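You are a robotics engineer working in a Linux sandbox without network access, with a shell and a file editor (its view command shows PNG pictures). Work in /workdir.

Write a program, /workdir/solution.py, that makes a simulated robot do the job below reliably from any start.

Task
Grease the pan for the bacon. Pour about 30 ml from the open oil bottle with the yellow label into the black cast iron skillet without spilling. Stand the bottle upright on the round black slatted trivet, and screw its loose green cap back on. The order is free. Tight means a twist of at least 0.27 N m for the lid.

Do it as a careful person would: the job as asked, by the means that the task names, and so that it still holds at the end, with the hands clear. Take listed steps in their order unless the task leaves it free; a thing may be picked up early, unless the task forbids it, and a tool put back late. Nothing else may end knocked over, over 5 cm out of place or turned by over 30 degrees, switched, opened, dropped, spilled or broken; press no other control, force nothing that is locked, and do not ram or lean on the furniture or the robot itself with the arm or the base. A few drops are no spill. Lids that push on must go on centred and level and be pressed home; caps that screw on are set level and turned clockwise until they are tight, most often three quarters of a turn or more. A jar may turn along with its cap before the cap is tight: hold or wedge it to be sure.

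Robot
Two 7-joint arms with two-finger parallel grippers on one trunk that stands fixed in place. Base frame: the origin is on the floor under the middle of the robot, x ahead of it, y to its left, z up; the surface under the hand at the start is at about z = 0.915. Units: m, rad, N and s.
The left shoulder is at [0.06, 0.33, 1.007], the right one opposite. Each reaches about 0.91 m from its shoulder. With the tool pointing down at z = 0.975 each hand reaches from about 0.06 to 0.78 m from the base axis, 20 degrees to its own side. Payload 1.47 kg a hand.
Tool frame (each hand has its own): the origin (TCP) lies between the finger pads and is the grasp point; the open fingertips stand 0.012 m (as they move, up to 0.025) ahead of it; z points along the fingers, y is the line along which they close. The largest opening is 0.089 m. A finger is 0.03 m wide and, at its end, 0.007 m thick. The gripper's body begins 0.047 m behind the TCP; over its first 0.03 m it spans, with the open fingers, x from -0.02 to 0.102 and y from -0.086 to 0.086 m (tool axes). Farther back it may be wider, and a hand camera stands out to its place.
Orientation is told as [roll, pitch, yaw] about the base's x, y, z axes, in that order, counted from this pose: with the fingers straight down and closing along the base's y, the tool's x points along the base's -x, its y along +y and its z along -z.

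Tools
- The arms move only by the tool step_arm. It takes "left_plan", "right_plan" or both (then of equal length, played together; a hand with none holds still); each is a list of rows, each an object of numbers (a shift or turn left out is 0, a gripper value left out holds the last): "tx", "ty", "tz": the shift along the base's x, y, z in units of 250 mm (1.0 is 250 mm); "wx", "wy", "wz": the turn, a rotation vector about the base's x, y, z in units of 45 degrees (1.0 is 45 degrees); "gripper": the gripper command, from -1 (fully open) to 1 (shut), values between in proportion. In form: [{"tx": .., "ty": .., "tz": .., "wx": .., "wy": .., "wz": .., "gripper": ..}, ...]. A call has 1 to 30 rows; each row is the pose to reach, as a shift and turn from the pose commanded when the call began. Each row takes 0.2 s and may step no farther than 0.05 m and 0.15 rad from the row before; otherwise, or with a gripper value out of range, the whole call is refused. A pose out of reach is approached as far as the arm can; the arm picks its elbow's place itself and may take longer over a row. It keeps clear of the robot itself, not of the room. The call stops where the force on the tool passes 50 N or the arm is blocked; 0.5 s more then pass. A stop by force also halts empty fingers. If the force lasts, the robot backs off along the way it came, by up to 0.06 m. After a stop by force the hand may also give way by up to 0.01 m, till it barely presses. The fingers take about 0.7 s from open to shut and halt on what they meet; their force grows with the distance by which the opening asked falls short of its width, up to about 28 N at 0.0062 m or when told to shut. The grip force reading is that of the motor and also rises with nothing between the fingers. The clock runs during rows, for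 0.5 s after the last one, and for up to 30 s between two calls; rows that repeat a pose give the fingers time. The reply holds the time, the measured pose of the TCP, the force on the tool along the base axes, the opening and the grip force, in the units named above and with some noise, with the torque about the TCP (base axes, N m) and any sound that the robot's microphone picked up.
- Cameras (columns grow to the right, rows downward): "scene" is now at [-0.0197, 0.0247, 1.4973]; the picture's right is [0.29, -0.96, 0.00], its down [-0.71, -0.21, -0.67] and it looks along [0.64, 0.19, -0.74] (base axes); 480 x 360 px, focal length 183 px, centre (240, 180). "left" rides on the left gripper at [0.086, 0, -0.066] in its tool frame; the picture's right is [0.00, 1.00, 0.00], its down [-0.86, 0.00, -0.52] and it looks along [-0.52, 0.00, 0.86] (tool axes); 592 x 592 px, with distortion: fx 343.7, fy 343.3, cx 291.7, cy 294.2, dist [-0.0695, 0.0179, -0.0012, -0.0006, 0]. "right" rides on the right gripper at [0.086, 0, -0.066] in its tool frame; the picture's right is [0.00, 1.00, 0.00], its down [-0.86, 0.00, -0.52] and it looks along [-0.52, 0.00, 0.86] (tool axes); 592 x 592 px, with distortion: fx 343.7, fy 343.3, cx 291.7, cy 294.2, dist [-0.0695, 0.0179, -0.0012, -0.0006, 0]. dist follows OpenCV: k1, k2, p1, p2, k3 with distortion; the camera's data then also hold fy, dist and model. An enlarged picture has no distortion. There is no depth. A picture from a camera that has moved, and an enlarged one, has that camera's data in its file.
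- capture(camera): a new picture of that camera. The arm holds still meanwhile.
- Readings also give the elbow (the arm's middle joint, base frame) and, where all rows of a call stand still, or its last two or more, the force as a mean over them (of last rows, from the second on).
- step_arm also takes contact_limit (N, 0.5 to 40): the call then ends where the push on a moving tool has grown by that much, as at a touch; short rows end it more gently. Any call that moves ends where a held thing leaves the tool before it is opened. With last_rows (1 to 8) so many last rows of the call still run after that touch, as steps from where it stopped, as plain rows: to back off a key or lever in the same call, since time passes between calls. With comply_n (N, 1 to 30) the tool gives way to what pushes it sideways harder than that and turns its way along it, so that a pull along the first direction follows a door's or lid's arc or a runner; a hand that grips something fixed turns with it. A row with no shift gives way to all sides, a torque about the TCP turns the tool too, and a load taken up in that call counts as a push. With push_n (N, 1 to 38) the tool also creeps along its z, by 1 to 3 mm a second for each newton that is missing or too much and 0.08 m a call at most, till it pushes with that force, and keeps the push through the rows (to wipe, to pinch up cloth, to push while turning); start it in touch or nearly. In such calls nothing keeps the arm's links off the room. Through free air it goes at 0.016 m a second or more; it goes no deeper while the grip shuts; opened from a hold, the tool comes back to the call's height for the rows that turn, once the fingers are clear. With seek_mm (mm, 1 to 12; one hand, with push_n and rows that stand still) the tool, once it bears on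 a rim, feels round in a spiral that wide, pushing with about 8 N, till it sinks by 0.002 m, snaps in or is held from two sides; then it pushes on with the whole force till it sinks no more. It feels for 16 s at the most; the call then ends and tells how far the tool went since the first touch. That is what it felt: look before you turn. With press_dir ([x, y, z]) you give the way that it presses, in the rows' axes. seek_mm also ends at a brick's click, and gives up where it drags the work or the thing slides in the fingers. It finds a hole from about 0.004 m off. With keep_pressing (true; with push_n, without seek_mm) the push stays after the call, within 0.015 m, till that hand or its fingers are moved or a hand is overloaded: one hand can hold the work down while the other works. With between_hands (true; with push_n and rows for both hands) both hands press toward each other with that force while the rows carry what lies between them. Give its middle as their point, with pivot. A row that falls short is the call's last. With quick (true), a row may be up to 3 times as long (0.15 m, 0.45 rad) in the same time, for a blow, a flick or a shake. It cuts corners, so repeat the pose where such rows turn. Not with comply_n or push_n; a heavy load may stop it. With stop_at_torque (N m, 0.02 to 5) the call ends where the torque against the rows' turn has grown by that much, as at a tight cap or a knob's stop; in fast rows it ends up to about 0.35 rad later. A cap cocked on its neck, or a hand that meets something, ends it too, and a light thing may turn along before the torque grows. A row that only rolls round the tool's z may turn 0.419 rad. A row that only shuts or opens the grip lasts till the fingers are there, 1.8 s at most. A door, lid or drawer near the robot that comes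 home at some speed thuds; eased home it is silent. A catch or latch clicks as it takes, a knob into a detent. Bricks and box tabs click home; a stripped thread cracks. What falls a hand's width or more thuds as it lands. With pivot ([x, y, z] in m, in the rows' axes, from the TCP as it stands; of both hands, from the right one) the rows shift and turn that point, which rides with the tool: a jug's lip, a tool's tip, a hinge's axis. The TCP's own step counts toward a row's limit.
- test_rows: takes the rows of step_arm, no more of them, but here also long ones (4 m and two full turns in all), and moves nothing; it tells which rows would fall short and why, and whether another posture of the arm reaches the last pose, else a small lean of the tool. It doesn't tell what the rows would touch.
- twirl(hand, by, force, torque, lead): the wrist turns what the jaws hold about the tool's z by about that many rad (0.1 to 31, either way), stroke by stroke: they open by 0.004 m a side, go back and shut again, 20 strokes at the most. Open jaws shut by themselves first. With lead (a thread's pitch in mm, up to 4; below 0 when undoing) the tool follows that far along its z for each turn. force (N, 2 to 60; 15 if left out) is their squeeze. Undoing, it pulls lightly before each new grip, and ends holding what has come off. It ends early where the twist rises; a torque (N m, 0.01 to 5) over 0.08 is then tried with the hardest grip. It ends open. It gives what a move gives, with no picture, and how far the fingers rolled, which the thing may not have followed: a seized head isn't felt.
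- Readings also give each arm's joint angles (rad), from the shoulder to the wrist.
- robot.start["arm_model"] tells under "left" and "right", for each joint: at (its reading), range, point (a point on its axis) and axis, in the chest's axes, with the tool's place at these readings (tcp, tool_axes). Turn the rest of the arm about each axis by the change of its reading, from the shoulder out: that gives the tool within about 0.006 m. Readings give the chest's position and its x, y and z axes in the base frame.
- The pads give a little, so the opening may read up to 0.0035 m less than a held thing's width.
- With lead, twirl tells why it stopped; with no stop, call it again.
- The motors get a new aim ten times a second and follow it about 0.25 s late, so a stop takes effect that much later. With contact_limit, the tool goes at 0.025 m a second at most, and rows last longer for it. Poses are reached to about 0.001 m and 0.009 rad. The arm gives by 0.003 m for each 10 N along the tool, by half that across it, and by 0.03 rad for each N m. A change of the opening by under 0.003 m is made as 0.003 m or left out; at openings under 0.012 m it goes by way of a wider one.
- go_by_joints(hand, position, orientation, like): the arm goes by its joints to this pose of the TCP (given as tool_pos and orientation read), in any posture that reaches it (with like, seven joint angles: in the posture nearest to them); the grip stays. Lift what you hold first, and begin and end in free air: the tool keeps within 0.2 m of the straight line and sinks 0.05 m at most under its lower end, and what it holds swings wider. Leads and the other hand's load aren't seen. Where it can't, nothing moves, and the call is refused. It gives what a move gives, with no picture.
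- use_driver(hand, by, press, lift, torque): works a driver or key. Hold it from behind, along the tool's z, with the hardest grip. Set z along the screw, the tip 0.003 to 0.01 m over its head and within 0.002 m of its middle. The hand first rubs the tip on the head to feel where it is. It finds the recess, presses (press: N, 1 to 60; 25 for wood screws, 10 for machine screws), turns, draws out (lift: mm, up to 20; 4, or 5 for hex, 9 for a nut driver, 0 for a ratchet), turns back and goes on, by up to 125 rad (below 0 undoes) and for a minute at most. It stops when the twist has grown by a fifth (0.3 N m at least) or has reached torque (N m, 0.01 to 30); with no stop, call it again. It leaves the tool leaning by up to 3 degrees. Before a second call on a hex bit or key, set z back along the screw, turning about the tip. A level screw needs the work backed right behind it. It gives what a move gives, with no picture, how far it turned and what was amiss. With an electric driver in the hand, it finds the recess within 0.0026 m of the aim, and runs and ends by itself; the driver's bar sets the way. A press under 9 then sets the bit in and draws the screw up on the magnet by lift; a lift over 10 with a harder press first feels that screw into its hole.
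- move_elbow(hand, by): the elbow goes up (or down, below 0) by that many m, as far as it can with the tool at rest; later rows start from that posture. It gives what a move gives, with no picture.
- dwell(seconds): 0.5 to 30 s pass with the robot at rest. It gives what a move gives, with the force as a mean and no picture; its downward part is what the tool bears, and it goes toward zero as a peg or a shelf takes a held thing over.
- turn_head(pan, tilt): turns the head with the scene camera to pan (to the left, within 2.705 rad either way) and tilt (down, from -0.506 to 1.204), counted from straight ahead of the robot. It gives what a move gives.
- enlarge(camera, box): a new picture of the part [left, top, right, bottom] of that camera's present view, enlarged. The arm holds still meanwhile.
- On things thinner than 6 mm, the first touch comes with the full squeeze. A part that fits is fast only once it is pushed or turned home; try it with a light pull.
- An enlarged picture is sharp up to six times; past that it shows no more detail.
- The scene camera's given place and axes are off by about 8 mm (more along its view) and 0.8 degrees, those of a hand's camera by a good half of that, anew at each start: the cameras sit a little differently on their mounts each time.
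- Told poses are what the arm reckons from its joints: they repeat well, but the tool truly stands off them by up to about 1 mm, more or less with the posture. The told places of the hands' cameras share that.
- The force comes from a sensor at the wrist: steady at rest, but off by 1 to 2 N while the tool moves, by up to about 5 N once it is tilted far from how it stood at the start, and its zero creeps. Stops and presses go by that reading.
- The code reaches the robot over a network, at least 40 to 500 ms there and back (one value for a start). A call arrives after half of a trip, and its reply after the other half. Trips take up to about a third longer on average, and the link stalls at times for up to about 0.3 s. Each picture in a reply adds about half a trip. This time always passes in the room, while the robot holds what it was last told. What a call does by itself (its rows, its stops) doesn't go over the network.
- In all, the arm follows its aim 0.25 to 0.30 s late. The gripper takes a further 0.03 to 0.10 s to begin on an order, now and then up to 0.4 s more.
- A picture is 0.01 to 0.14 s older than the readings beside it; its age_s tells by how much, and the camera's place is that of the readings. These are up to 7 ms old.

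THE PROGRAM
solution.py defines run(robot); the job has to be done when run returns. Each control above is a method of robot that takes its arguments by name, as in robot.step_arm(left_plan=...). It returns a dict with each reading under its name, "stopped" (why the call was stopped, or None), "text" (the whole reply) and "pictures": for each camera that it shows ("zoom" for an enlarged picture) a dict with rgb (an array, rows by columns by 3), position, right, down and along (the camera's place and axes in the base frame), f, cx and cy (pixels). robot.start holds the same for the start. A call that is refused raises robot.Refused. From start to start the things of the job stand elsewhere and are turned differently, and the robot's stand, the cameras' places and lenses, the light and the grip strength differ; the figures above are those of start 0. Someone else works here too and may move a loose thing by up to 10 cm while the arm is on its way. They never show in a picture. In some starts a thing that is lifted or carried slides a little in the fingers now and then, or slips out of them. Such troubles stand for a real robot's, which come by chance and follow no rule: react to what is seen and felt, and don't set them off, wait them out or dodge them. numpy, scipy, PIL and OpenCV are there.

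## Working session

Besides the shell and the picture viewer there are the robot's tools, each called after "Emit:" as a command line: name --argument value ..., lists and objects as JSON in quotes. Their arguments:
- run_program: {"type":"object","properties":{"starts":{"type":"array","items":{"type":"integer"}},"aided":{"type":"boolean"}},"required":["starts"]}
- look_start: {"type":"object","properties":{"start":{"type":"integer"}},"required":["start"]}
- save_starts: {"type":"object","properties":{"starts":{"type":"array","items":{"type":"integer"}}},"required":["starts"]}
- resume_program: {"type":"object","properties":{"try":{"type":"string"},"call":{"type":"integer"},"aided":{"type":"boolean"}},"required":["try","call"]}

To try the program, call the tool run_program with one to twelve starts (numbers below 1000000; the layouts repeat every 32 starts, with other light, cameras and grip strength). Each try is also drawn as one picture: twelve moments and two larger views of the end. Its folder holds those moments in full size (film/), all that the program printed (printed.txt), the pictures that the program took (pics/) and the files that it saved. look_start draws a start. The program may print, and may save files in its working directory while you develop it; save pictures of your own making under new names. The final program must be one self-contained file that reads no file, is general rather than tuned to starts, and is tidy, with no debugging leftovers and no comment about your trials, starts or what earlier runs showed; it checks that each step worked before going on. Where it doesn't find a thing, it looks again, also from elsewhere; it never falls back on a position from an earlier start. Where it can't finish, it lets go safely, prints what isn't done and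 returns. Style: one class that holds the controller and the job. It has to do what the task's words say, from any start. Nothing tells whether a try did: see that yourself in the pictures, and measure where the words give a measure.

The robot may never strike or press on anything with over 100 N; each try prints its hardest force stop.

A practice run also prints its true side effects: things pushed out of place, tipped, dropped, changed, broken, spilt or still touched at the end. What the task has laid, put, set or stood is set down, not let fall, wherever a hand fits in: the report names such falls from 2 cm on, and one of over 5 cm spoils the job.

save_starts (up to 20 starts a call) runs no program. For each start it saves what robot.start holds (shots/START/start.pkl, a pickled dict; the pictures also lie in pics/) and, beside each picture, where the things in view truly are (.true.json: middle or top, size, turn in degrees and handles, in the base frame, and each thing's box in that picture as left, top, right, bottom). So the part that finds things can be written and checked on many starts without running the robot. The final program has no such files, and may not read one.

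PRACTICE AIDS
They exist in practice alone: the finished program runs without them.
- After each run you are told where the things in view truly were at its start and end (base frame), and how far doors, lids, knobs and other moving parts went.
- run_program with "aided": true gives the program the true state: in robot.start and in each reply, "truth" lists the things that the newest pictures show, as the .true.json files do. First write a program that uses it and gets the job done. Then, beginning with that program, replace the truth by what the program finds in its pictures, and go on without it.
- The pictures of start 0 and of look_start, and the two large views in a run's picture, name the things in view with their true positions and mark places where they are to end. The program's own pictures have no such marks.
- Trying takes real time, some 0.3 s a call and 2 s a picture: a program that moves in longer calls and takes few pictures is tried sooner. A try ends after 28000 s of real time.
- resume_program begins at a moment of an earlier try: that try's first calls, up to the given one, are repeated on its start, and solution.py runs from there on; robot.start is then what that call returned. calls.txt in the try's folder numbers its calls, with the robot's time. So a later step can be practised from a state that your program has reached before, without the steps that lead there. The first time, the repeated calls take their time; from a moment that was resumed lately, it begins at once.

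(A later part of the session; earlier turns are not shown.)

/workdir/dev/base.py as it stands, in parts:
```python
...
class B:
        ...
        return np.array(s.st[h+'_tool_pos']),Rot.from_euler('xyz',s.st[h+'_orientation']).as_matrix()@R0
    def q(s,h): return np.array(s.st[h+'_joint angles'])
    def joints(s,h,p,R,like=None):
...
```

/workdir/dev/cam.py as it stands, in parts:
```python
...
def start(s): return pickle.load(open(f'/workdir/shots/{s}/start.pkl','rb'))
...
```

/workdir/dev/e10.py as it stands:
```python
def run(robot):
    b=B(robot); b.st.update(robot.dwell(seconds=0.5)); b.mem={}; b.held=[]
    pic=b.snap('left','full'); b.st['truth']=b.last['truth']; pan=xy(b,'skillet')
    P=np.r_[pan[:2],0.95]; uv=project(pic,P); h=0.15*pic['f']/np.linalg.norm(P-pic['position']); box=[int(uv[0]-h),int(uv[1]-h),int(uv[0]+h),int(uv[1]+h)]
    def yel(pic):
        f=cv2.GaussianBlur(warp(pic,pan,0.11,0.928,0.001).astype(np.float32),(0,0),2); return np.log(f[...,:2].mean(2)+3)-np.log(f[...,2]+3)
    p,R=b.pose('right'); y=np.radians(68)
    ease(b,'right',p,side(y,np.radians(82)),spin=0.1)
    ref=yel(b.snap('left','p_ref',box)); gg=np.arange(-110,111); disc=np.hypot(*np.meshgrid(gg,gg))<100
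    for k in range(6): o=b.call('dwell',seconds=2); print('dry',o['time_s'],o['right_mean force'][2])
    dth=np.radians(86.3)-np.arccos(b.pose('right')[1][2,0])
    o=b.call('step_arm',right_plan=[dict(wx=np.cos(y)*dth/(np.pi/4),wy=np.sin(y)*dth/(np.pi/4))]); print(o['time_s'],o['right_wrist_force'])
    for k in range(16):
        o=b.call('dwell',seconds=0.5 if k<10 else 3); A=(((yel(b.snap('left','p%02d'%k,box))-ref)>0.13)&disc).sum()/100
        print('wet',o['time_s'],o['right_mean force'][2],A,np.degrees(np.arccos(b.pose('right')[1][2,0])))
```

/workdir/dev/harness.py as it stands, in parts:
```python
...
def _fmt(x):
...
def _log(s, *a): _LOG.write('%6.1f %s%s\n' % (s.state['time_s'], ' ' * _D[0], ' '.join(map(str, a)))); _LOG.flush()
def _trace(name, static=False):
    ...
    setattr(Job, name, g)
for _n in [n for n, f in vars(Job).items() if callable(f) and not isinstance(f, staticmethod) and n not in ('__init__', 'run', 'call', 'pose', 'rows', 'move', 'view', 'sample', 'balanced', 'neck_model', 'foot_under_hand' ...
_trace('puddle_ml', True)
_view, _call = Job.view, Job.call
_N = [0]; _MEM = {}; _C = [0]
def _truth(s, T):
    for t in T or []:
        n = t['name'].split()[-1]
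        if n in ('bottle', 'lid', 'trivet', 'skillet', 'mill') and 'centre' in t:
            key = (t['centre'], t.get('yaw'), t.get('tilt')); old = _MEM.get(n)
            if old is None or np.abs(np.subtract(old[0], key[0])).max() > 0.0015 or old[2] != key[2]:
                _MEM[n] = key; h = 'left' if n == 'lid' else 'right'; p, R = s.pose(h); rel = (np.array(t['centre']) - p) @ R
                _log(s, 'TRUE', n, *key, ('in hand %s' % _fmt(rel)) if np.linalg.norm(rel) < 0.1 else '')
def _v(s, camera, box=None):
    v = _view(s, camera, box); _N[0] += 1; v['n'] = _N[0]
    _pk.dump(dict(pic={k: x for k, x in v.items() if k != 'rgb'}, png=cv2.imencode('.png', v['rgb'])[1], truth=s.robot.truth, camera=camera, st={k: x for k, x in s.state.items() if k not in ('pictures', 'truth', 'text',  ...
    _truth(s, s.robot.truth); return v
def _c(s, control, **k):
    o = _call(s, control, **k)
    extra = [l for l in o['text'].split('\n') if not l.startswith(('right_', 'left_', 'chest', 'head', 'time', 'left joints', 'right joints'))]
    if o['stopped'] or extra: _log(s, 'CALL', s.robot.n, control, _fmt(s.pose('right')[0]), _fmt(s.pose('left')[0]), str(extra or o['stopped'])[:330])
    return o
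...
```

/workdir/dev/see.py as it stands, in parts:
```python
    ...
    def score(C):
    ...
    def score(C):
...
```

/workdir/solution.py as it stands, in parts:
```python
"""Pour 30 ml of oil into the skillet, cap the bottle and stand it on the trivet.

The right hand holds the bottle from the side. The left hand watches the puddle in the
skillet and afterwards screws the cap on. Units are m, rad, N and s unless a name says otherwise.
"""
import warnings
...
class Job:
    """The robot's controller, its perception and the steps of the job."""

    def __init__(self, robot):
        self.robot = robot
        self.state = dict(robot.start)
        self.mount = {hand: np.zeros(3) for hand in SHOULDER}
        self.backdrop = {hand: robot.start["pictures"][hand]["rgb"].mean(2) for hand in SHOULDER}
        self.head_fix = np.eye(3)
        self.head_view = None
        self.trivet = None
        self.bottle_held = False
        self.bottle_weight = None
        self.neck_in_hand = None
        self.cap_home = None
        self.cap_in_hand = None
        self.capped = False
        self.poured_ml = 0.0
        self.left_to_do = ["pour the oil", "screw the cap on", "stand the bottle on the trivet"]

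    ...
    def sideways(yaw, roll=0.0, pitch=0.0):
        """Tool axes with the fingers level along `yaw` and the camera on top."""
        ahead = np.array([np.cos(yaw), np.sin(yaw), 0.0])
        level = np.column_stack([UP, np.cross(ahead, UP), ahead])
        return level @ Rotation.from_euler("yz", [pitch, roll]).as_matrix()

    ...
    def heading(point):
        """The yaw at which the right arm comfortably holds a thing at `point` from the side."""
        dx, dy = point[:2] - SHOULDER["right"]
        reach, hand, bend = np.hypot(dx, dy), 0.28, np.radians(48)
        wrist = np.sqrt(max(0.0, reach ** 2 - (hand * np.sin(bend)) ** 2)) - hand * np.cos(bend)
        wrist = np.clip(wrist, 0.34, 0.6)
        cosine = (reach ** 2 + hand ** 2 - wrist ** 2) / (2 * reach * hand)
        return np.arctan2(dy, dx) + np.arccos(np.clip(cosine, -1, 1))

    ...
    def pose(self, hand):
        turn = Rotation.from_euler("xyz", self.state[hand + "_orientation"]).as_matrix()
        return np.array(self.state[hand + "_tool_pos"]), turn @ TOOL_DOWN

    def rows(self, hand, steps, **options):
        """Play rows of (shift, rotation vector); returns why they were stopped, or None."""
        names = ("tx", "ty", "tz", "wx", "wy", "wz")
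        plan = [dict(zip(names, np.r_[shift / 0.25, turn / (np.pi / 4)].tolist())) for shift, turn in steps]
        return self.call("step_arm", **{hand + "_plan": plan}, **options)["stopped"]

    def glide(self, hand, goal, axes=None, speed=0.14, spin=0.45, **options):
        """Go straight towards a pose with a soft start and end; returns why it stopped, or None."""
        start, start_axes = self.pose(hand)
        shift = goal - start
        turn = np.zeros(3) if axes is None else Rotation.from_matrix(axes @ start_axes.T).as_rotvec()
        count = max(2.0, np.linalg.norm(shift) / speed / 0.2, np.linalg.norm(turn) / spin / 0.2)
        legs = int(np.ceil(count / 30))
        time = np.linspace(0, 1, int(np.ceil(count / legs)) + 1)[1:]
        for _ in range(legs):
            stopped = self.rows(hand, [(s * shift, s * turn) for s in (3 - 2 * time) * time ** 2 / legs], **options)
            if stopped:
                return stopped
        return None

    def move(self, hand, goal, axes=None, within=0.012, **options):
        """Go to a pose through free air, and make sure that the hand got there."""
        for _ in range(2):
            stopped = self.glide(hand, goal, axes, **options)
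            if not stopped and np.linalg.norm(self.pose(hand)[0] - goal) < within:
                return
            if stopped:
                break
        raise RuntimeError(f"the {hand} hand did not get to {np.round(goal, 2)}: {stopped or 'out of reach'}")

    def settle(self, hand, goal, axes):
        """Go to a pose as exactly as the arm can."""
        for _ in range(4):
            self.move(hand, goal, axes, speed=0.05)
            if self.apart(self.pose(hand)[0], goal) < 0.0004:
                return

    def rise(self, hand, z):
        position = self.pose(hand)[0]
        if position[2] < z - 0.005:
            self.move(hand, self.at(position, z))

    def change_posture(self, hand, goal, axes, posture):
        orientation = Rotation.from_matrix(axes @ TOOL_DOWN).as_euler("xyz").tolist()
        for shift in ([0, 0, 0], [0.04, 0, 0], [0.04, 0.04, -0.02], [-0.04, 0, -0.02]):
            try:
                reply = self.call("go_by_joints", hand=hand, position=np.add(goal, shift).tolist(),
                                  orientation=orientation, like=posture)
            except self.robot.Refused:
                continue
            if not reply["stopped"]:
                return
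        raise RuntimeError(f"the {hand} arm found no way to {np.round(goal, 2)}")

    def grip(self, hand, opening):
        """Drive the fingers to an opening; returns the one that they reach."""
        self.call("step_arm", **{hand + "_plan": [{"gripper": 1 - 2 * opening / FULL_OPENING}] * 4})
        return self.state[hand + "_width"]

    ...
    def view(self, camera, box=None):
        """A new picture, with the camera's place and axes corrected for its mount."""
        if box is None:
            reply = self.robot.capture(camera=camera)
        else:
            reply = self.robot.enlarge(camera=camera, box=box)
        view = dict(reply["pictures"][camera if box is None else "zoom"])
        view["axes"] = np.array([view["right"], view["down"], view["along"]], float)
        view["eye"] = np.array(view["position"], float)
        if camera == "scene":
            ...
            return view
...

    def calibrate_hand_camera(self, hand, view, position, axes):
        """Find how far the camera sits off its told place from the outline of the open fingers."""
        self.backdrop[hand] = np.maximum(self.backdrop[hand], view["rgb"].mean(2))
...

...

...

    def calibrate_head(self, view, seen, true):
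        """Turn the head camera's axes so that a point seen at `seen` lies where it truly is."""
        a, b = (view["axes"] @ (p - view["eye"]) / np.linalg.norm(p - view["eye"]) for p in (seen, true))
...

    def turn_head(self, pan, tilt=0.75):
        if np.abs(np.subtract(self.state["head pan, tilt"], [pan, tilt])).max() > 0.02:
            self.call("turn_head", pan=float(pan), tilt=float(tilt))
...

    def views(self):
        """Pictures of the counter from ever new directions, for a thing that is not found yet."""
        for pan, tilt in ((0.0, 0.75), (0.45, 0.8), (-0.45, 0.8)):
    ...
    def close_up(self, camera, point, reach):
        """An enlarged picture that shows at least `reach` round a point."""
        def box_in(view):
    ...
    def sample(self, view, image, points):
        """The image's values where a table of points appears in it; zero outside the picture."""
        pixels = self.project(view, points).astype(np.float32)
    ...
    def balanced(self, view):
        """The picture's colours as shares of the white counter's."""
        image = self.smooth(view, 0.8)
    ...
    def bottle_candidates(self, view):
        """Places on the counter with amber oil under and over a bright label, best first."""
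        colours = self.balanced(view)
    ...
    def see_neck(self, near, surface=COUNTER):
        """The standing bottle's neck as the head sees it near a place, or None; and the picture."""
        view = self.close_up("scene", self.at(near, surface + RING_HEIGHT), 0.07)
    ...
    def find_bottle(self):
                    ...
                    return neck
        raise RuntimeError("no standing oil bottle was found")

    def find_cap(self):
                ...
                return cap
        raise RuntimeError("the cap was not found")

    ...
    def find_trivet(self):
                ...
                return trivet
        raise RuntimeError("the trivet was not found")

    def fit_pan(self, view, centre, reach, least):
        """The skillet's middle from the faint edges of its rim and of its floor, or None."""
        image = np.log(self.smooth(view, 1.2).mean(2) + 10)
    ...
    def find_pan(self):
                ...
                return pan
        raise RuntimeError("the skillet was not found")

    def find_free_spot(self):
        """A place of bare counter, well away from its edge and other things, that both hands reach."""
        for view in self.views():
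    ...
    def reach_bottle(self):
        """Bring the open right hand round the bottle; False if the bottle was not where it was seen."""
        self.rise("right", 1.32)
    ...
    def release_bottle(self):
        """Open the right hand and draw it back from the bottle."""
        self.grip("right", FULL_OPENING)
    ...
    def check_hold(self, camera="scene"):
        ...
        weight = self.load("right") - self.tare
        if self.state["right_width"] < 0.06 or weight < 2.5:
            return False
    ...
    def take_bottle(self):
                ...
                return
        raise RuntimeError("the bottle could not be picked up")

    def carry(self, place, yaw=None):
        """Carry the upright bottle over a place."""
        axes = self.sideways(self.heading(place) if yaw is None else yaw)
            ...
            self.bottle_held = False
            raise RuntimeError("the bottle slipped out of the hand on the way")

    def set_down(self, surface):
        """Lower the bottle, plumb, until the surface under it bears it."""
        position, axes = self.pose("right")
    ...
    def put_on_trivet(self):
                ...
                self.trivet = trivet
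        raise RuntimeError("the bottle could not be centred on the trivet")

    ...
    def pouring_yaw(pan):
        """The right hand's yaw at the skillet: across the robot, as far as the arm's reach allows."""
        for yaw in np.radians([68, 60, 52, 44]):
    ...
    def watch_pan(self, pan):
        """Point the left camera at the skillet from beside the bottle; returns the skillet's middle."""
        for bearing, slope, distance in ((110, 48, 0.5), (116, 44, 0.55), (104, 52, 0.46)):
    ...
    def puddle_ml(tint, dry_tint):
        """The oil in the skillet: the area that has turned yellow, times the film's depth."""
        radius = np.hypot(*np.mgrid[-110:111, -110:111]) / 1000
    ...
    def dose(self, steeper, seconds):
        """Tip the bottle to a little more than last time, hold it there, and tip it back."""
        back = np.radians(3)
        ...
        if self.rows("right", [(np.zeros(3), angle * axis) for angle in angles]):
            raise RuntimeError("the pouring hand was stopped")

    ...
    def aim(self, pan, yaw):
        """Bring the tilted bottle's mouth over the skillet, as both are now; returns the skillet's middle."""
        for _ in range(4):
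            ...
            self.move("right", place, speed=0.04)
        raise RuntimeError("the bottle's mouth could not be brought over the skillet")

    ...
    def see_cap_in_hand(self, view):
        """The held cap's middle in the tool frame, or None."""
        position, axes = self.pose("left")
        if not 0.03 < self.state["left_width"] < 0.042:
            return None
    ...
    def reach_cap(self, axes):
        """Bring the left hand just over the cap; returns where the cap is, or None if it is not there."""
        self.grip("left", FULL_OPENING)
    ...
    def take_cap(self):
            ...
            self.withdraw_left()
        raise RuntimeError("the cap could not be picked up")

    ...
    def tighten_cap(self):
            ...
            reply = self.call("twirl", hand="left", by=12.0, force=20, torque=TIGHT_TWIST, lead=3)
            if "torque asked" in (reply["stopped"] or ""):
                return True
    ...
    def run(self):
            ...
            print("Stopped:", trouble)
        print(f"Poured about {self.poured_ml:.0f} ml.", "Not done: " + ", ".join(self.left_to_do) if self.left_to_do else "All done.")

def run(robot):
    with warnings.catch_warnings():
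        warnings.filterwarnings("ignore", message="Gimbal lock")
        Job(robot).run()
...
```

```bash
cd /workdir/dev; cp job.py job_v1.py; cat > job.py <<'E'
"""Pour 30 ml of oil into the skillet, cap the bottle and stand it on the trivet.

The right hand holds the bottle from the side. The left hand watches the puddle in the
skillet and afterwards screws the cap on. Units are m, rad, N and s unless a name says otherwise.
"""
import warnings

import cv2
import numpy as np
from scipy.spatial.transform import Rotation

UP = np.array([0.0, 0.0, 1.0])
NOUGHT = np.zeros(3)
TOOL_DOWN = np.diag([-1.0, 1.0, -1.0])
CIRCLE = np.linspace(0, 2 * np.pi, 60, endpoint=False)
HALF_CIRCLE = np.linspace(-1.6, 1.6, 21)

# The robot.
SHOULDER = {"left": np.array([0.06, 0.33]), "right": np.array([0.06, -0.33])}
HAND_CAMERA = np.array([0.086, 0.0, -0.066])
FULL_OPENING = 0.0887
LEFT_DOWN_POSTURE = [0.0, -0.4, 0.0, 1.4, 0.0, 2.0, -2.0]
LEFT_SIDE_POSTURE = [0.0, -0.2, 0.0, 1.8, 1.4, 1.4, -1.7]
RIGHT_SIDE_POSTURE = [-0.5, -0.4, 0.0, 2.1, 1.4, 1.6, -1.9]
LEFT_REST = np.array([0.28, 0.42, 1.34])
LEFT_WAIT = np.array([0.44, 0.42, 1.3])
RIGHT_REST = np.array([0.44, -0.26, 1.32])
RIGHT_WAIT = np.array([0.42, -0.36, 1.15])
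# Outline of one open finger in the tool frame: each edge's ends and its outward direction.
FINGER_EDGES = [
    ((0.0145, 0.0524, 0.0115), (0.0145, 0.0524, -0.0015), (0.0, 1.0, 0.0)),
    ((0.0145, 0.0464, 0.0125), (0.0145, 0.0514, 0.0125), (0.7, 0.0, 0.7)),
    ((0.0125, 0.0444, 0.0120), (-0.0122, 0.0444, 0.0120), (0.0, -0.9, 0.4)),
    ((-0.0142, 0.0444, 0.0090), (-0.0142, 0.0444, -0.0330), (-0.4, -0.9, 0.0)),
]

# The things. Heights on the bottle count from its foot; the skillet's circles are (radius, z).
COUNTER = 0.915
TRIVET_TOP = 0.933
TRIVET_RADIUS = 0.09
PAN_RIM = (0.126, 0.972)
PAN_FLOOR = (0.098, 0.928)
BOTTLE_HEIGHT = 0.273
RING_HEIGHT = 0.2545
RING_RADIUS = 0.0177
CAP_HEIGHT = 0.018
CAP_RADIUS = 0.0183
CAP_AND_RING_HEIGHT = 0.0244

# The job.
GRIP_HEIGHT = 0.105
CARRY_Z = 1.15
CAP_GRIP_Z = COUNTER + 0.027
CAP_YAWS = (0.1, 0.1 + np.pi / 2)
TARGET_ML = 30.0
OIL_FILM = 0.00225
OIL_NEWTON_PER_ML = 0.009
OIL_ML_PER_DEGREE = 43.0
TIGHT_TWIST = 0.4


class Job:
    """The robot's controller, its perception and the steps of the job."""

    def __init__(self, robot):
        self.robot = robot
        self.state = dict(robot.start)
        self.mount = {hand: NOUGHT for hand in SHOULDER}
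        self.backdrop = {hand: robot.start["pictures"][hand]["rgb"].mean(2) for hand in SHOULDER}
        self.head_fix = np.eye(3)
        self.wide_view = {}
        self.trivet = None
        self.tare = 0.0
        self.bottle_held = False
        self.neck_in_hand = None
        self.cap_in_hand = None
        self.capped = False
        self.dry_tint = None
        self.poured_ml = 0.0

    # ---------------------------------------------------------------- geometry

    @staticmethod
    def at(point, z):
        return np.array([point[0], point[1], z])

    @staticmethod
    def apart(a, b):
        return float(np.hypot(a[0] - b[0], a[1] - b[1]))

    @staticmethod
    def downward(yaw):
        return Rotation.from_rotvec(yaw * UP).as_matrix() @ TOOL_DOWN

    @staticmethod
    def sideways(yaw, roll=0.0, pitch=0.0):
        """Tool axes with the fingers level along `yaw` and the camera on top."""
        ahead = np.array([np.cos(yaw), np.sin(yaw), 0.0])
        level = np.column_stack([UP, np.cross(ahead, UP), ahead])
        return level @ Rotation.from_euler("yz", [pitch, roll]).as_matrix()

    @staticmethod
    def heading(point):
        """The yaw at which the right arm comfortably holds a thing at `point` from the side."""
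        dx, dy = point[:2] - SHOULDER["right"]
        reach, hand, bend = np.hypot(dx, dy), 0.28, np.radians(48)
        wrist = np.sqrt(max(0.0, reach ** 2 - (hand * np.sin(bend)) ** 2)) - hand * np.cos(bend)
        wrist = np.clip(wrist, 0.34, 0.6)
        cosine = (reach ** 2 + hand ** 2 - wrist ** 2) / (2 * reach * hand)
        return np.arctan2(dy, dx) + np.arccos(np.clip(cosine, -1, 1))

    @staticmethod
    def arc(radius, z, angles=CIRCLE):
        return np.stack([radius * np.cos(angles), radius * np.sin(angles), np.full_like(angles, z)], -1)

    @staticmethod
    def lattice(spans, step):
        ticks = [step * np.arange(-round(span / step), round(span / step) + 1) for span in spans]
        return np.stack(np.meshgrid(*ticks, indexing="ij"), -1).reshape(-1, 3)

    def search(self, score, centre, spans, step, least, axes=np.eye(3)):
        """The best scoring point in a box round `centre`, found coarse to fine; None if it scores too little."""
        for _ in range(3):
            points = centre + self.lattice(spans, step) @ axes.T
            scores = score(points)
            centre, spans, step = points[scores.argmax()], step * np.sign(spans), step / 4
        return centre if scores.max() > least else None

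    # ---------------------------------------------------------------- motion

    def call(self, control, **arguments):
        reply = getattr(self.robot, control)(**arguments)
        self.state.update(reply)
        return reply

    def place(self, hand):
        return np.array(self.state[hand + "_tool_pos"])

    def axes(self, hand):
        return Rotation.from_euler("xyz", self.state[hand + "_orientation"]).as_matrix() @ TOOL_DOWN

    def rows(self, hand, steps, **options):
        """Play rows of (shift, rotation vector); returns why they were stopped, or None."""
        names = ("tx", "ty", "tz", "wx", "wy", "wz")
        plan = [dict(zip(names, np.r_[shift / 0.25, turn / (np.pi / 4)].tolist())) for shift, turn in steps]
        return self.call("step_arm", **{hand + "_plan": plan}, **options)["stopped"]

    def glide(self, hand, goal, axes=None, speed=0.14, spin=0.45, **options):
        """Go straight towards a pose with a soft start and end; returns why it stopped, or None."""
        shift = goal - self.place(hand)
        turn = NOUGHT if axes is None else Rotation.from_matrix(axes @ self.axes(hand).T).as_rotvec()
        count = max(2.0, np.linalg.norm(shift) / speed / 0.2, np.linalg.norm(turn) / spin / 0.2)
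        legs = int(np.ceil(count / 30))
        time = np.linspace(0, 1, int(np.ceil(count / legs)) + 1)[1:]
        steps = [(share * shift, share * turn) for share in (3 - 2 * time) * time ** 2 / legs]
        for _ in range(legs):
            stopped = self.rows(hand, steps, **options)
            if stopped:
                return stopped
        return None

    def move(self, hand, goal, axes=None, within=0.012, **options):
        """Go to a pose through free air, and make sure that the hand got there."""
        for _ in range(2):
            stopped = self.glide(hand, goal, axes, **options)
            if stopped:
                break
            if np.linalg.norm(self.place(hand) - goal) < within:
                return
        raise RuntimeError(f"the {hand} hand did not get to {np.round(goal, 2)}: {stopped or 'out of reach'}")

    def settle(self, hand, goal, axes):
        """Go to a pose as exactly as the arm can."""
        for _ in range(3):
            self.move(hand, goal, axes, speed=0.05)
            if self.apart(self.place(hand), goal) < 0.0006:
                return

    def rise(self, hand, z, **options):
        if self.place(hand)[2] < z - 0.008:
            self.move(hand, self.at(self.place(hand), z), within=0.03, **options)

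    def change_posture(self, hand, goal, axes, posture):
        orientation = Rotation.from_matrix(axes @ TOOL_DOWN).as_euler("xyz").tolist()
        for shift in ([0, 0, 0], [0.04, 0, 0], [0.04, 0.04, -0.02], [-0.04, 0, -0.02]):
            try:
                reply = self.call("go_by_joints", hand=hand, position=np.add(goal, shift).tolist(),
                                  orientation=orientation, like=posture)
            except self.robot.Refused:
                continue
            if not reply["stopped"]:
                return
        raise RuntimeError(f"the {hand} arm found no way to {np.round(goal, 2)}")

    def grip(self, hand, opening):
        """Drive the fingers to an opening; returns the one that they reach."""
        self.call("step_arm", **{hand + "_plan": [{"gripper": 1 - 2 * opening / FULL_OPENING}] * 4})
        return self.state[hand + "_width"]

    def weight(self, seconds=0.5):
        """The downward force that the bottle puts on the resting right hand."""
        return -self.call("dwell", seconds=seconds)["right_mean force"][2] - self.tare

    def withdraw_left(self, goal):
        """Take the left hand straight up off what it worked on, and then aside."""
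        self.rise("left", 1.26 if self.place("left")[2] > 1.15 else 1.1)
        self.move("left", self.at(goal, 1.27) - [0.0, 0.15, 0.0], within=0.05)
        self.move("left", goal, within=0.05)

    def rest_left(self):
        if self.axes("left")[2, 2] > -0.8:
            self.move("left", np.array([0.52, 0.42, 1.33]), within=0.05)
            self.change_posture("left", LEFT_REST, self.downward(0.6), LEFT_DOWN_POSTURE)
        elif self.apart(self.place("left"), LEFT_REST) > 0.07:
            self.withdraw_left(LEFT_REST)

    def rest_right(self):
        if np.linalg.norm(self.place("right") - RIGHT_REST) > 0.07:
            self.rise("right", RIGHT_REST[2])
            self.move("right", RIGHT_REST, self.sideways(1.3), within=0.04, speed=0.12)

    def get_ready(self):
        """Bring both hands up and out of the head's view, the right one pointing sideways, and look round."""
        self.change_posture("left", LEFT_REST, self.downward(0.6), LEFT_DOWN_POSTURE)
        self.move("right", np.array([0.35, -0.3, 1.35]), self.downward(0.0), within=0.04)
        self.change_posture("right", RIGHT_REST, self.sideways(1.3), RIGHT_SIDE_POSTURE)
        self.trivet = self.find_trivet()

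    # ---------------------------------------------------------------- cameras

    def stance(self, camera):
        return np.array(self.state["head pan, tilt" if camera == "scene" else camera + "_joint angles"])

    def view(self, camera, box=None):
        """A new picture, with the camera's place and axes corrected for its mount."""
        if box is None:
            view = self.wide_view[camera] = dict(self.robot.capture(camera=camera)["pictures"][camera])
        else:
            view = dict(self.robot.enlarge(camera=camera, box=box)["pictures"]["zoom"])
        view["axes"] = np.array([view["right"], view["down"], view["along"]], float)
        view["eye"] = np.array(view["position"], float)
        view["stance"] = self.stance(camera)
        if camera == "scene":
            view["axes"] = self.head_fix @ view["axes"]
            return view
        if box is None and self.state[camera + "_width"] > FULL_OPENING - 0.001:
            self.calibrate_hand_camera(camera, view)
        view["eye"] = view["eye"] + self.axes(camera) @ self.mount[camera]
        return view

    def calibrate_hand_camera(self, hand, view):
        """Find how far the camera sits off its told place from the outline of the open fingers."""
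        self.backdrop[hand] = np.maximum(self.backdrop[hand], view["rgb"].mean(2))
        image = cv2.GaussianBlur(self.backdrop[hand].astype(np.float32), (0, 0), 1.5)
        edge = np.concatenate([np.linspace(a, b, 10) for a, b, _ in FINGER_EDGES])
        out = 0.0008 * np.repeat([normal for _, _, normal in FINGER_EDGES], 10, axis=0)
        edge, out = (np.r_[half, half * [1, -1, 1]] for half in (edge, out))
        place, axes = self.place(hand), self.axes(hand)

        def contrast(offsets):
            outer, inner = (self.sample(view, image, place + (edge + side - offsets[:, None]) @ axes.T)
                            for side in (out, -out))
            return (outer - inner).mean(1)

        offset = self.search(contrast, NOUGHT, [0.0135] * 3, 0.0015, 25)
        if offset is not None:
            self.mount[hand] = offset

    def calibrate_head(self, view, seen, true):
        """Turn the head camera's axes so that a point seen at `seen` lies where it truly is."""
        a, b = (view["axes"] @ (p - view["eye"]) / np.linalg.norm(p - view["eye"]) for p in (seen, true))
        self.head_fix = Rotation.from_rotvec(np.cross(b, a)).as_matrix() @ self.head_fix

    def look(self, pan, tilt=0.75):
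        """Turn the head and take its picture."""
        if np.abs(self.stance("scene") - [pan, tilt]).max() > 0.02:
            self.call("turn_head", pan=float(pan), tilt=float(tilt))
        return self.view("scene")

    def views(self):
        """Pictures of the counter from ever new directions, for a thing that is not found yet."""
        for pan, tilt in ((0.0, 0.75), (0.45, 0.8), (-0.45, 0.8)):
            yield self.look(pan, tilt)
        yield self.view("left")
        yield self.view("right")
        yield self.look(0.0, 0.9)

    def close_up(self, camera, point, reach):
        """An enlarged picture that shows at least `reach` round a point."""
        def box_in(view):
            height, width = view["rgb"].shape[:2]
            half = reach * view["f"] / np.linalg.norm(point - view["eye"]) * np.array([width / height, 1])
            middle = self.project(view, point)
            box = np.r_[middle - half, middle + half]
            return box, np.clip(box, 0, [width, height] * 2)

        wide = self.wide_view.get(camera)
        if wide is None or np.abs(wide["stance"] - self.stance(camera)).max() > 0.01:
            wide = self.view(camera)
        wanted, box = box_in(wide)
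        if camera == "scene" and (wanted != box).any():
            dx, dy, dz = point - wide["eye"]
            wanted, box = box_in(self.look(np.arctan2(dy, dx), min(1.2, np.arctan2(-dz, np.hypot(dx, dy)))))
        return self.view(camera, box.round().astype(int).tolist() if (box[2:] - box[:2]).min() > 8 else None)

    @staticmethod
    def project(view, points):
        local = (points - view["eye"]) @ view["axes"].T
        depth = np.maximum(local[..., 2], 1e-3)
        x, y = np.clip(local[..., 0] / depth, -3, 3), np.clip(local[..., 1] / depth, -3, 3)
        if view.get("dist") is not None:
            k1, k2, p1, p2, k3 = view["dist"]
            r = x * x + y * y
            gain = 1 + r * (k1 + r * (k2 + r * k3))
            x, y = (x * gain + 2 * p1 * x * y + p2 * (r + 2 * x * x),
                    y * gain + 2 * p2 * x * y + p1 * (r + 2 * y * y))
        return np.stack([view["f"] * x + view["cx"], view.get("fy", view["f"]) * y + view["cy"]], -1)

    def sample(self, view, image, points):
        """The image's values where a table of points appears in it; zero outside the picture."""
        pixels = self.project(view, points).astype(np.float32)
        image = image.astype(np.float32)
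        return np.concatenate([cv2.remap(image, part[..., 0], part[..., 1], cv2.INTER_LINEAR)
                               for part in np.array_split(pixels, len(pixels) // 20000 + 1)])

    @staticmethod
    def smooth(view, blur):
        return cv2.GaussianBlur(view["rgb"].astype(np.float32), (0, 0), blur)

    def balanced(self, view):
        """The picture's colours as shares of the white counter's."""
        image = self.smooth(view, 0.8)
        strip = [0.45, 0.0, COUNTER] + self.lattice([0.12, 0.4, 0], 0.01)
        colours = self.sample(view, image, strip[:, None])[:, 0]
        colours = colours[colours.min(1) > 0]
        if len(colours) < 20:
            colours = image.reshape(-1, 3)
        bright = colours[colours.mean(1) >= np.percentile(colours.mean(1), 60)]
        return image / np.maximum(np.median(bright, axis=0), 1)

    def greenness(self, view, blur):
        red, green, blue = np.log(self.smooth(view, 0.7) + 12).transpose(2, 0, 1)
        return cv2.GaussianBlur(np.clip(5 * (green - np.maximum(red, blue) - 0.03), 0, 1), (0, 0), blur)

    # ---------------------------------------------------------------- perception

    def fit_ring(self, view, centre, spans, axes=np.eye(3)):
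        """The middle of the thin green ring on the open bottle's neck, whose axis is `axes`' z, or None."""
        image = self.greenness(view, 0.0005 * view["f"] / np.linalg.norm(centre - view["eye"]))
        eye = (view["eye"] - centre) @ axes
        up, front = np.sign(eye[2]), np.arctan2(eye[1], eye[0]) + HALF_CIRCLE
        bands = (np.concatenate([self.arc(RING_RADIUS, z, front) for z in (-0.001, 0.0, 0.001)]),
                 self.arc(RING_RADIUS + 0.004, -0.005 * up, front), self.arc(RING_RADIUS - 0.004, 0.006 * up, front))

        def match(points):
            ring, below, above = (self.sample(view, image, points[:, None] + band @ axes.T).mean(1) for band in bands)
            return ring - np.maximum(below, above)

        return self.search(match, centre, spans, 0.002, 0.27, axes)

    def fit_cap(self, view, centre, spans, axes=np.eye(3), height=CAP_HEIGHT):
        """The middle of a green cylinder with the cap's outline, seen from above, or None."""
        pixel = np.linalg.norm(centre - view["eye"]) / view["f"]
        image, margin = self.greenness(view, 0.0009 / pixel), max(0.0015, pixel)

        def match(points):
            eye = (view["eye"] - points.mean(0)) @ axes
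            front = np.arctan2(eye[1], eye[0]) + HALF_CIRCLE
            outlines = (np.r_[self.arc(CAP_RADIUS + grow, -height / 2 - grow, front),
                              self.arc(CAP_RADIUS - 0.0017 + grow, height / 2 - 0.0005 + grow, front + np.pi)]
                        for grow in (-margin, margin))
            inside, outside = (self.sample(view, image, points[:, None] + line @ axes.T) for line in outlines)
            return (inside - outside).mean(1)

        return self.search(match, centre, spans, 1.5 * margin, 0.52, axes)

    def neck_height(self):
        """How high over the bottle's foot the middle of the green on its neck is."""
        return RING_HEIGHT + (0.01 if self.capped else 0.0)

    def fit_neck(self, view, centre, spans, axes=np.eye(3)):
        if self.capped:
            return self.fit_cap(view, centre, spans, axes, CAP_AND_RING_HEIGHT)
        return self.fit_ring(view, centre, spans, axes)

    def fit_standing_neck(self, view, near, reach, surface=COUNTER):
        return self.fit_neck(view, self.at(near, surface + self.neck_height()), [reach, reach, 0])

    def see_neck(self, near, surface=COUNTER):
        """The standing bottle's neck as the head sees it near a place, or None; and the picture."""
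        view = self.close_up("scene", self.at(near, surface + RING_HEIGHT), 0.07)
        return self.fit_standing_neck(view, near, 0.04, surface), view

    def bottle_candidates(self, view):
        """Places on the counter with amber oil under and over a bright label, best first."""
        colours = self.balanced(view)
        red, _, blue = np.log(colours + 0.06).transpose(2, 0, 1)
        amber = np.clip(3 * (red - blue) - 0.2, 0, 1) * (colours.mean(2) < 0.7)
        label = np.clip(4 * (colours[..., 1] - 0.35), 0, 1)
        counter = np.clip(4 * (colours[..., 2] - 0.4), 0, 1)
        places = [0.47, 0.05, COUNTER] + self.lattice([0.32, 0.55, 0], 0.005)
        towards = view["eye"] - places
        front = np.arctan2(towards[:, 1], towards[:, 0])[:, None] + np.linspace(-1, 1, 7)

        def band(image, radius, heights):
            return np.mean([self.sample(view, image, places[:, None] + self.arc(radius, z, front)).mean(1)
                            for z in heights], axis=0)

        scores = (band(counter, 0.05, [0.0]) * band(amber, 0.036, [0.012, 0.022, 0.032])
                  * band(label, 0.037, [0.06, 0.08, 0.1, 0.115]) * band(amber, 0.036, [0.14, 0.15]))
        candidates = []
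        while len(candidates) < 3 and scores.max() > 0.1:
            candidates.append(places[scores.argmax()])
            scores[np.linalg.norm(places - candidates[-1], axis=1) < 0.06] = 0
        return candidates

    def find_bottle(self):
        for view in self.views():
            for place in self.bottle_candidates(view):
                neck, _ = self.see_neck(place)
                if neck is not None:
                    return neck
        raise RuntimeError("no standing oil bottle was found")

    def find_cap(self):
        for view in self.views():
            cap = self.fit_cap(view, np.array([0.44, 0.0, COUNTER + CAP_HEIGHT / 2]), [0.3, 0.5, 0])
            if cap is not None:
                return cap
        raise RuntimeError("the cap was not found")

    def fit_trivet(self, view, centre, spans, least):
        """The middle of a black disc of the trivet's size on the bright counter, or None."""
        colours = self.balanced(view)
        dark = np.clip(5 * (0.6 - colours.mean(2)), 0, 1)
        black = dark * np.clip(10 * (0.2 - colours[..., 0] + colours[..., 2]), 0, 1)
        slats = np.concatenate([self.arc(share * TRIVET_RADIUS, 0.0, CIRCLE[::2]) for share in (0.35, 0.65, 0.9)])
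        bands = ((black, self.arc(TRIVET_RADIUS - 0.005, 0.0)), (dark, self.arc(TRIVET_RADIUS + 0.011, 0.0)),
                 (black, slats))

        def match(points):
            rim, beside, inside = (self.sample(view, image, points[:, None] + band) for image, band in bands)
            return (rim * (1 - beside)).mean(1) * inside.mean(1)

        return self.search(match, self.at(centre, TRIVET_TOP - 0.005), spans, 0.008, least)

    def find_trivet(self):
        for view in self.views():
            trivet = self.fit_trivet(view, [0.47, -0.1], [0.3, 0.55, 0], 0.5)
            if trivet is not None:
                return trivet
        raise RuntimeError("the trivet was not found")

    def fit_pan(self, view, centre, reach, least):
        """The skillet's middle from the faint edges of its rim and of its floor, or None."""
        image = np.log(self.smooth(view, 1.2).mean(2) + 10)
        gx, gy = cv2.Sobel(image, cv2.CV_32F, 1, 0) / 8, cv2.Sobel(image, cv2.CV_32F, 0, 1) / 8
        field = np.dstack([gx * gx - gy * gy, 2 * gx * gy]) / (gx * gx + gy * gy + 1e-4)[..., None]
        field = cv2.GaussianBlur(field, (0, 0), 1.2)

        def match(points):
            total = 0.0
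            for (radius, z), share in ((PAN_RIM, 0.6), (PAN_FLOOR, 0.4)):
                circle = points[:, None] + self.arc(radius, z - PAN_FLOOR[1])
                pixels = self.project(view, circle)
                tangent = np.roll(pixels, 1, axis=1) - np.roll(pixels, -1, axis=1)
                tx, ty = (tangent / (np.linalg.norm(tangent, axis=2, keepdims=True) + 1e-9)).transpose(2, 0, 1)
                seen = self.sample(view, field, circle)
                total = total + share * (seen[..., 0] * (ty * ty - tx * tx) - 2 * seen[..., 1] * tx * ty).mean(1)
            return total

        return self.search(match, self.at(centre, PAN_FLOOR[1]), [reach, reach, 0], 0.003, least)

    def find_pan(self):
        self.look(0.0)
        for middle in ([0.8, -0.08], [0.8, 0.08], [0.8, -0.24], [0.95, -0.08]):
            pan = self.fit_pan(self.close_up("scene", self.at(middle, 0.95), 0.22), middle, 0.24, 0.22)
            if pan is not None:
                return pan
        return self.watch_pan(np.array([0.8, -0.08, PAN_FLOOR[1]]))

    def find_free_spot(self):
        """A place of bare counter, well away from its edge and other things, that both hands reach."""
        for view in self.views():
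            places = [0.44, 0.1, COUNTER] + self.lattice([0.3, 0.3, 0], 0.005)
            bare = self.sample(view, self.balanced(view).min(2), places.reshape(121, 121, 3)) > 0.45
            room = cv2.distanceTransform(np.pad(bare, 1).astype(np.uint8), cv2.DIST_L2, 5)
            room = 0.005 * room[1:-1, 1:-1].ravel()
            usable = (room > 0.07) & (np.linalg.norm(places[:, :2] - SHOULDER["left"], axis=1) < 0.46)
            if usable.any():
                merit = np.minimum(room, 0.12) - 0.3 * np.linalg.norm(places[:, :2] - [0.41, 0.1], axis=1)
                return places[np.where(usable, merit, -np.inf).argmax()]
        raise RuntimeError("no free place was found on the counter")

    # ---------------------------------------------------------------- the bottle

    def right_yaw(self):
        x, y, _ = self.axes("right")[:, 2]
        return np.arctan2(y, x)

    def tilt(self):
        return np.arccos(np.clip(self.axes("right")[2, 0], -1, 1))

    def slide(self):
        """How far the bottle has slid down in the fingers."""
        return max(0.0, self.neck_height() - GRIP_HEIGHT - np.linalg.norm(self.neck_in_hand))

    def reach_bottle(self):
        """Bring the open right hand round the bottle; False if the bottle was not where it was seen."""
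        self.rest_right()
        seen = self.find_bottle()
        axes = self.sideways(self.heading(seen))
        ahead = axes[:, 2]
        self.move("right", self.at(seen, 1.32) - 0.13 * ahead, axes, within=0.04)
        self.move("right", self.at(seen, 1.2) - 0.12 * ahead, axes)
        view, mount = self.view("right"), self.mount["right"]
        neck = self.fit_standing_neck(view, seen, 0.05)
        if neck is None:
            return False
        stand_off = self.at(neck, COUNTER + GRIP_HEIGHT) - 0.085 * ahead
        if self.glide("right", stand_off, axes, speed=0.04, contact_limit=6):
            return False
        # Down here the fingers stand out against the counter, which gives the best calibration.
        self.view("right")
        view["eye"] = view["eye"] + axes @ (self.mount["right"] - mount)
        neck = self.fit_standing_neck(view, neck, 0.015)
        if neck is None:
            return False
        middle = self.at(neck, COUNTER + GRIP_HEIGHT)
        self.settle("right", middle - 0.07 * ahead, axes)
        again, head_view = self.see_neck(seen)
        if again is not None and self.apart(again, seen) < 0.004:
            self.calibrate_head(head_view, again, neck)
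            if not self.glide("right", middle - 0.002 * ahead, axes, speed=0.04, contact_limit=5):
                again, _ = self.see_neck(neck)
                if again is not None and self.apart(again, middle) < 0.012:
                    return True
        self.move("right", stand_off, axes, speed=0.05)
        return False

    def shut_on_bottle(self):
        self.tare += self.weight()
        self.bottle_held = 0.06 < self.grip("right", 0.0) < 0.085
        self.neck_in_hand = np.array([self.neck_height() - GRIP_HEIGHT, 0.0, 0.002])
        if not self.bottle_held:
            self.release_bottle()
        return self.bottle_held

    def release_bottle(self):
        """Open the right hand and draw it back from the bottle."""
        self.grip("right", FULL_OPENING)
        self.bottle_held = False
        back = -0.09 * self.sideways(self.right_yaw())[:, 2]
        self.move("right", self.place("right") + back, speed=0.06, within=0.03)

    def check_hold(self, camera="scene"):
        """See where the bottle now sits in the fingers; if its body has left them, let go and return False."""
        place, axes = self.place("right"), self.axes("right")
        if self.state["right_width"] < 0.06:
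            if self.state["right_width"] > 0.02 and self.weight() > 2.5:
                self.glide("right", self.at(place, COUNTER + 0.16), speed=0.02, contact_limit=5)
            self.release_bottle()
            return False
        expected = place + axes @ (self.neck_in_hand - [0.015, 0, 0])
        for reach in (0.04, 0.09):
            view = self.close_up(camera, expected, reach + 0.04)
            neck = self.fit_neck(view, expected, [0, reach, reach], axes[:, [1, 2, 0]])
            if neck is not None:
                self.neck_in_hand = (neck - place) @ axes
                break
        return True

    def take_bottle(self):
        """Grip the bottle and lift it; where it slides in the fingers, set it down and grip it anew."""
        for attempt in range(8):
            if self.bottle_held or (self.reach_bottle() and self.shut_on_bottle()):
                self.glide("right", self.at(self.place("right"), CARRY_Z), speed=0.06)
                if not self.check_hold():
                    continue
                if self.slide() < 0.014 + 0.003 * attempt:
                    return
                self.set_down(COUNTER)
                self.grip_anew()
        raise RuntimeError("the bottle could not be picked up")

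    def carry(self, place, yaw=None):
        """Carry the upright bottle over a place."""
        height = CARRY_Z + self.slide()
        self.rise("right", height, speed=0.06)
        axes = self.sideways(self.heading(place) if yaw is None else yaw)
        self.move("right", self.at(place, height), axes, speed=0.12)
        if not self.check_hold():
            raise RuntimeError("the bottle slipped out of the hand on the way")

    def set_down(self, surface):
        """Lower the bottle, plumb, until the surface under it bears it."""
        lean = np.arctan2(self.neck_in_hand[2], self.neck_in_hand[0])
        axes = self.sideways(self.right_yaw(), pitch=lean if abs(lean) > 0.07 else 0.0)
        lowest = self.at(self.place("right"), surface + GRIP_HEIGHT - 0.008)
        if self.place("right")[2] > lowest[2] + self.slide() + 0.06:
            self.move("right", lowest + (self.slide() + 0.05) * UP, axes, speed=0.08)
        for _ in range(3):
            self.glide("right", lowest, axes, speed=0.02, contact_limit=5)
            if self.lower_until(2.0):
                gap = self.place("right")[2] - surface - GRIP_HEIGHT
                if gap < 0.008 or (self.check_hold() and gap - self.slide() < 0.012):
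                    return
                break
        raise RuntimeError("the bottle found no proper footing")

    def lower_until(self, weight):
        """Lower the right hand by hairs until it bears less than `weight`; False if it does not."""
        for _ in range(5):
            excess = self.weight() - weight
            if excess < 0:
                return True
            self.rows("right", [(-min(0.004, 0.0006 + excess / 3000) * UP, NOUGHT)] * 2)
        return False

    def grip_anew(self):
        """Let the bottle stand on the counter by itself for a moment, then hold it at the proper height."""
        self.grip("right", FULL_OPENING)
        self.bottle_held = False
        place, axes = self.place("right"), self.sideways(self.right_yaw())
        neck, _ = self.see_neck(place)
        ahead = 0.0 if neck is None else np.clip((neck - place) @ axes[:, 2] - 0.002, -0.02, 0.02)
        goal = self.at(place, COUNTER + GRIP_HEIGHT) + (ahead if abs(ahead) > 0.005 else 0.0) * axes[:, 2]
        self.move("right", goal, axes, speed=0.04)
        return self.shut_on_bottle()

    def stand_upright(self):
        if self.bottle_held:
            goal, yaw = self.at(self.place("right"), CARRY_Z + self.slide()), self.right_yaw()
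            for roll in (0.5, 0.0):
                if self.tilt() > roll + 0.2:
                    self.move("right", goal, self.sideways(yaw, roll), spin=0.3)

    # ---------------------------------------------------------------- pouring

    @staticmethod
    def pouring_yaw(pan):
        """The right hand's yaw at the skillet: across the robot, as far as the arm's reach allows."""
        for yaw in np.radians([68, 60, 52, 44]):
            ahead, aside = np.array([np.cos(yaw), np.sin(yaw)]), np.array([np.sin(yaw), -np.cos(yaw)])
            if np.linalg.norm(pan[:2] - 0.17 * aside - 0.25 * ahead - SHOULDER["right"]) < 0.63:
                break
        return yaw

    def pouring_place(self, pan, yaw):
        """Where the hand has to be for the tilted bottle's mouth to hang over the skillet's middle."""
        neck = self.neck_in_hand
        mouth = neck * (1 + (BOTTLE_HEIGHT - RING_HEIGHT) / np.linalg.norm(neck))
        return self.at(pan - self.sideways(yaw, np.radians(82)) @ mouth, 1.11)

    def watch_pan(self, pan):
        """Point the left camera at the skillet from beside the bottle; returns the skillet's middle."""
        for bearing, slope, distance in ((110, 48, 0.5), (116, 44, 0.55), (104, 52, 0.46)):
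            bearing, slope = np.radians([bearing, slope])
            axes = self.sideways(bearing - np.radians(170), pitch=np.radians(34) - slope)
            eye = pan + distance * self.arc(np.cos(slope), np.sin(slope), np.array([bearing]))[0]
            if self.axes("left")[2, 2] < -0.8:
                self.change_posture("left", [0.52, 0.42, 1.33], axes, LEFT_SIDE_POSTURE)
            self.move("left", eye - axes @ HAND_CAMERA, axes, within=0.1)
            for reach in (0.08, 0.19):
                seen = self.fit_pan(self.close_up("left", pan + 0.02 * UP, reach + 0.09), pan, reach, 0.38)
                if seen is not None:
                    return seen
        raise RuntimeError("the skillet was not found")

    def aim(self, pan, yaw):
        """Bring the tilted bottle's mouth over the skillet, as both are now; returns the skillet's middle."""
        for _ in range(4):
            if not self.check_hold("left"):
                break
            seen = self.fit_pan(self.close_up("left", pan + 0.02 * UP, 0.17), pan, 0.12, 0.36)
            pan = self.watch_pan(pan) if seen is None else seen
            place = self.pouring_place(pan, yaw)
            if self.apart(place, self.place("right")) < 0.012:
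                return pan
            self.move("right", place, speed=0.04)
        raise RuntimeError("the bottle's mouth could not be brought over the skillet")

    def floor_tint(self, pan, yaw):
        """The skillet's middle, and how yellow its floor is in a plan of 1 mm a pixel. Aims anew if it was moved."""
        for _ in range(3):
            view = self.close_up("left", pan + 0.02 * UP, 0.15)
            seen = self.fit_pan(view, pan, 0.012, 0.28)
            if seen is not None and self.apart(seen, pan) < 0.008:
                plan = (pan + self.lattice([0.11, 0.11, 0], 0.001)).reshape(221, 221, 3)
                colours = cv2.GaussianBlur(self.sample(view, view["rgb"], plan), (0, 0), 2)
                return pan, np.log(colours[..., :2].mean(2) + 3) - np.log(colours[..., 2] + 3)
            pan = self.aim(pan, yaw)
        raise RuntimeError("the skillet was lost from sight")

    def puddle_ml(self, tint):
        """The oil in the skillet: the area that has turned yellow, times the film's depth."""
        radius = np.hypot(*np.mgrid[-110:111, -110:111]) / 1000
        change = tint - self.dry_tint
        change -= np.median(change[(radius > PAN_FLOOR[0] - 0.008) & (radius < 0.11)])
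        wet = ((change > 0.13) & (radius < PAN_FLOOR[0])).astype(np.uint8)
        outlines, _ = cv2.findContours(cv2.morphologyEx(wet, cv2.MORPH_OPEN, np.ones((5, 5), np.uint8)),
                                       cv2.RETR_EXTERNAL, cv2.CHAIN_APPROX_SIMPLE)
        return OIL_FILM * max((cv2.contourArea(cv2.convexHull(outline)) for outline in outlines), default=0.0)

    def dose(self, steeper, seconds):
        """Tip the bottle to a little more than last time, hold it there, and tip it back."""
        back = np.radians(3)
        top = back + steeper
        angles = [top / 2] + [top] * (1 + round(seconds / 0.2)) + [top - back / 2, top - back]
        axis = self.axes("right")[:, 2]
        if self.rows("right", [(NOUGHT, angle * axis) for angle in angles]):
            raise RuntimeError("the pouring hand was stopped")

    def meter_oil(self, pan, yaw, steepest):
        """Pour in short doses, each sized by what the one before added to the puddle; True once it is enough."""
        full_weight = self.weight(1.0) + OIL_NEWTON_PER_ML * self.poured_ml
        pan, tint = self.floor_tint(pan, yaw)
        if self.poured_ml < 0.5:
            self.dry_tint = tint
        steeper, seconds, flowing = 0.0, 1.0, False
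        for _ in range(40):
            self.dose(np.radians(steeper), seconds)
            lost_ml = (full_weight - self.weight(1.0)) / OIL_NEWTON_PER_ML
            pan, tint = self.floor_tint(pan, yaw)
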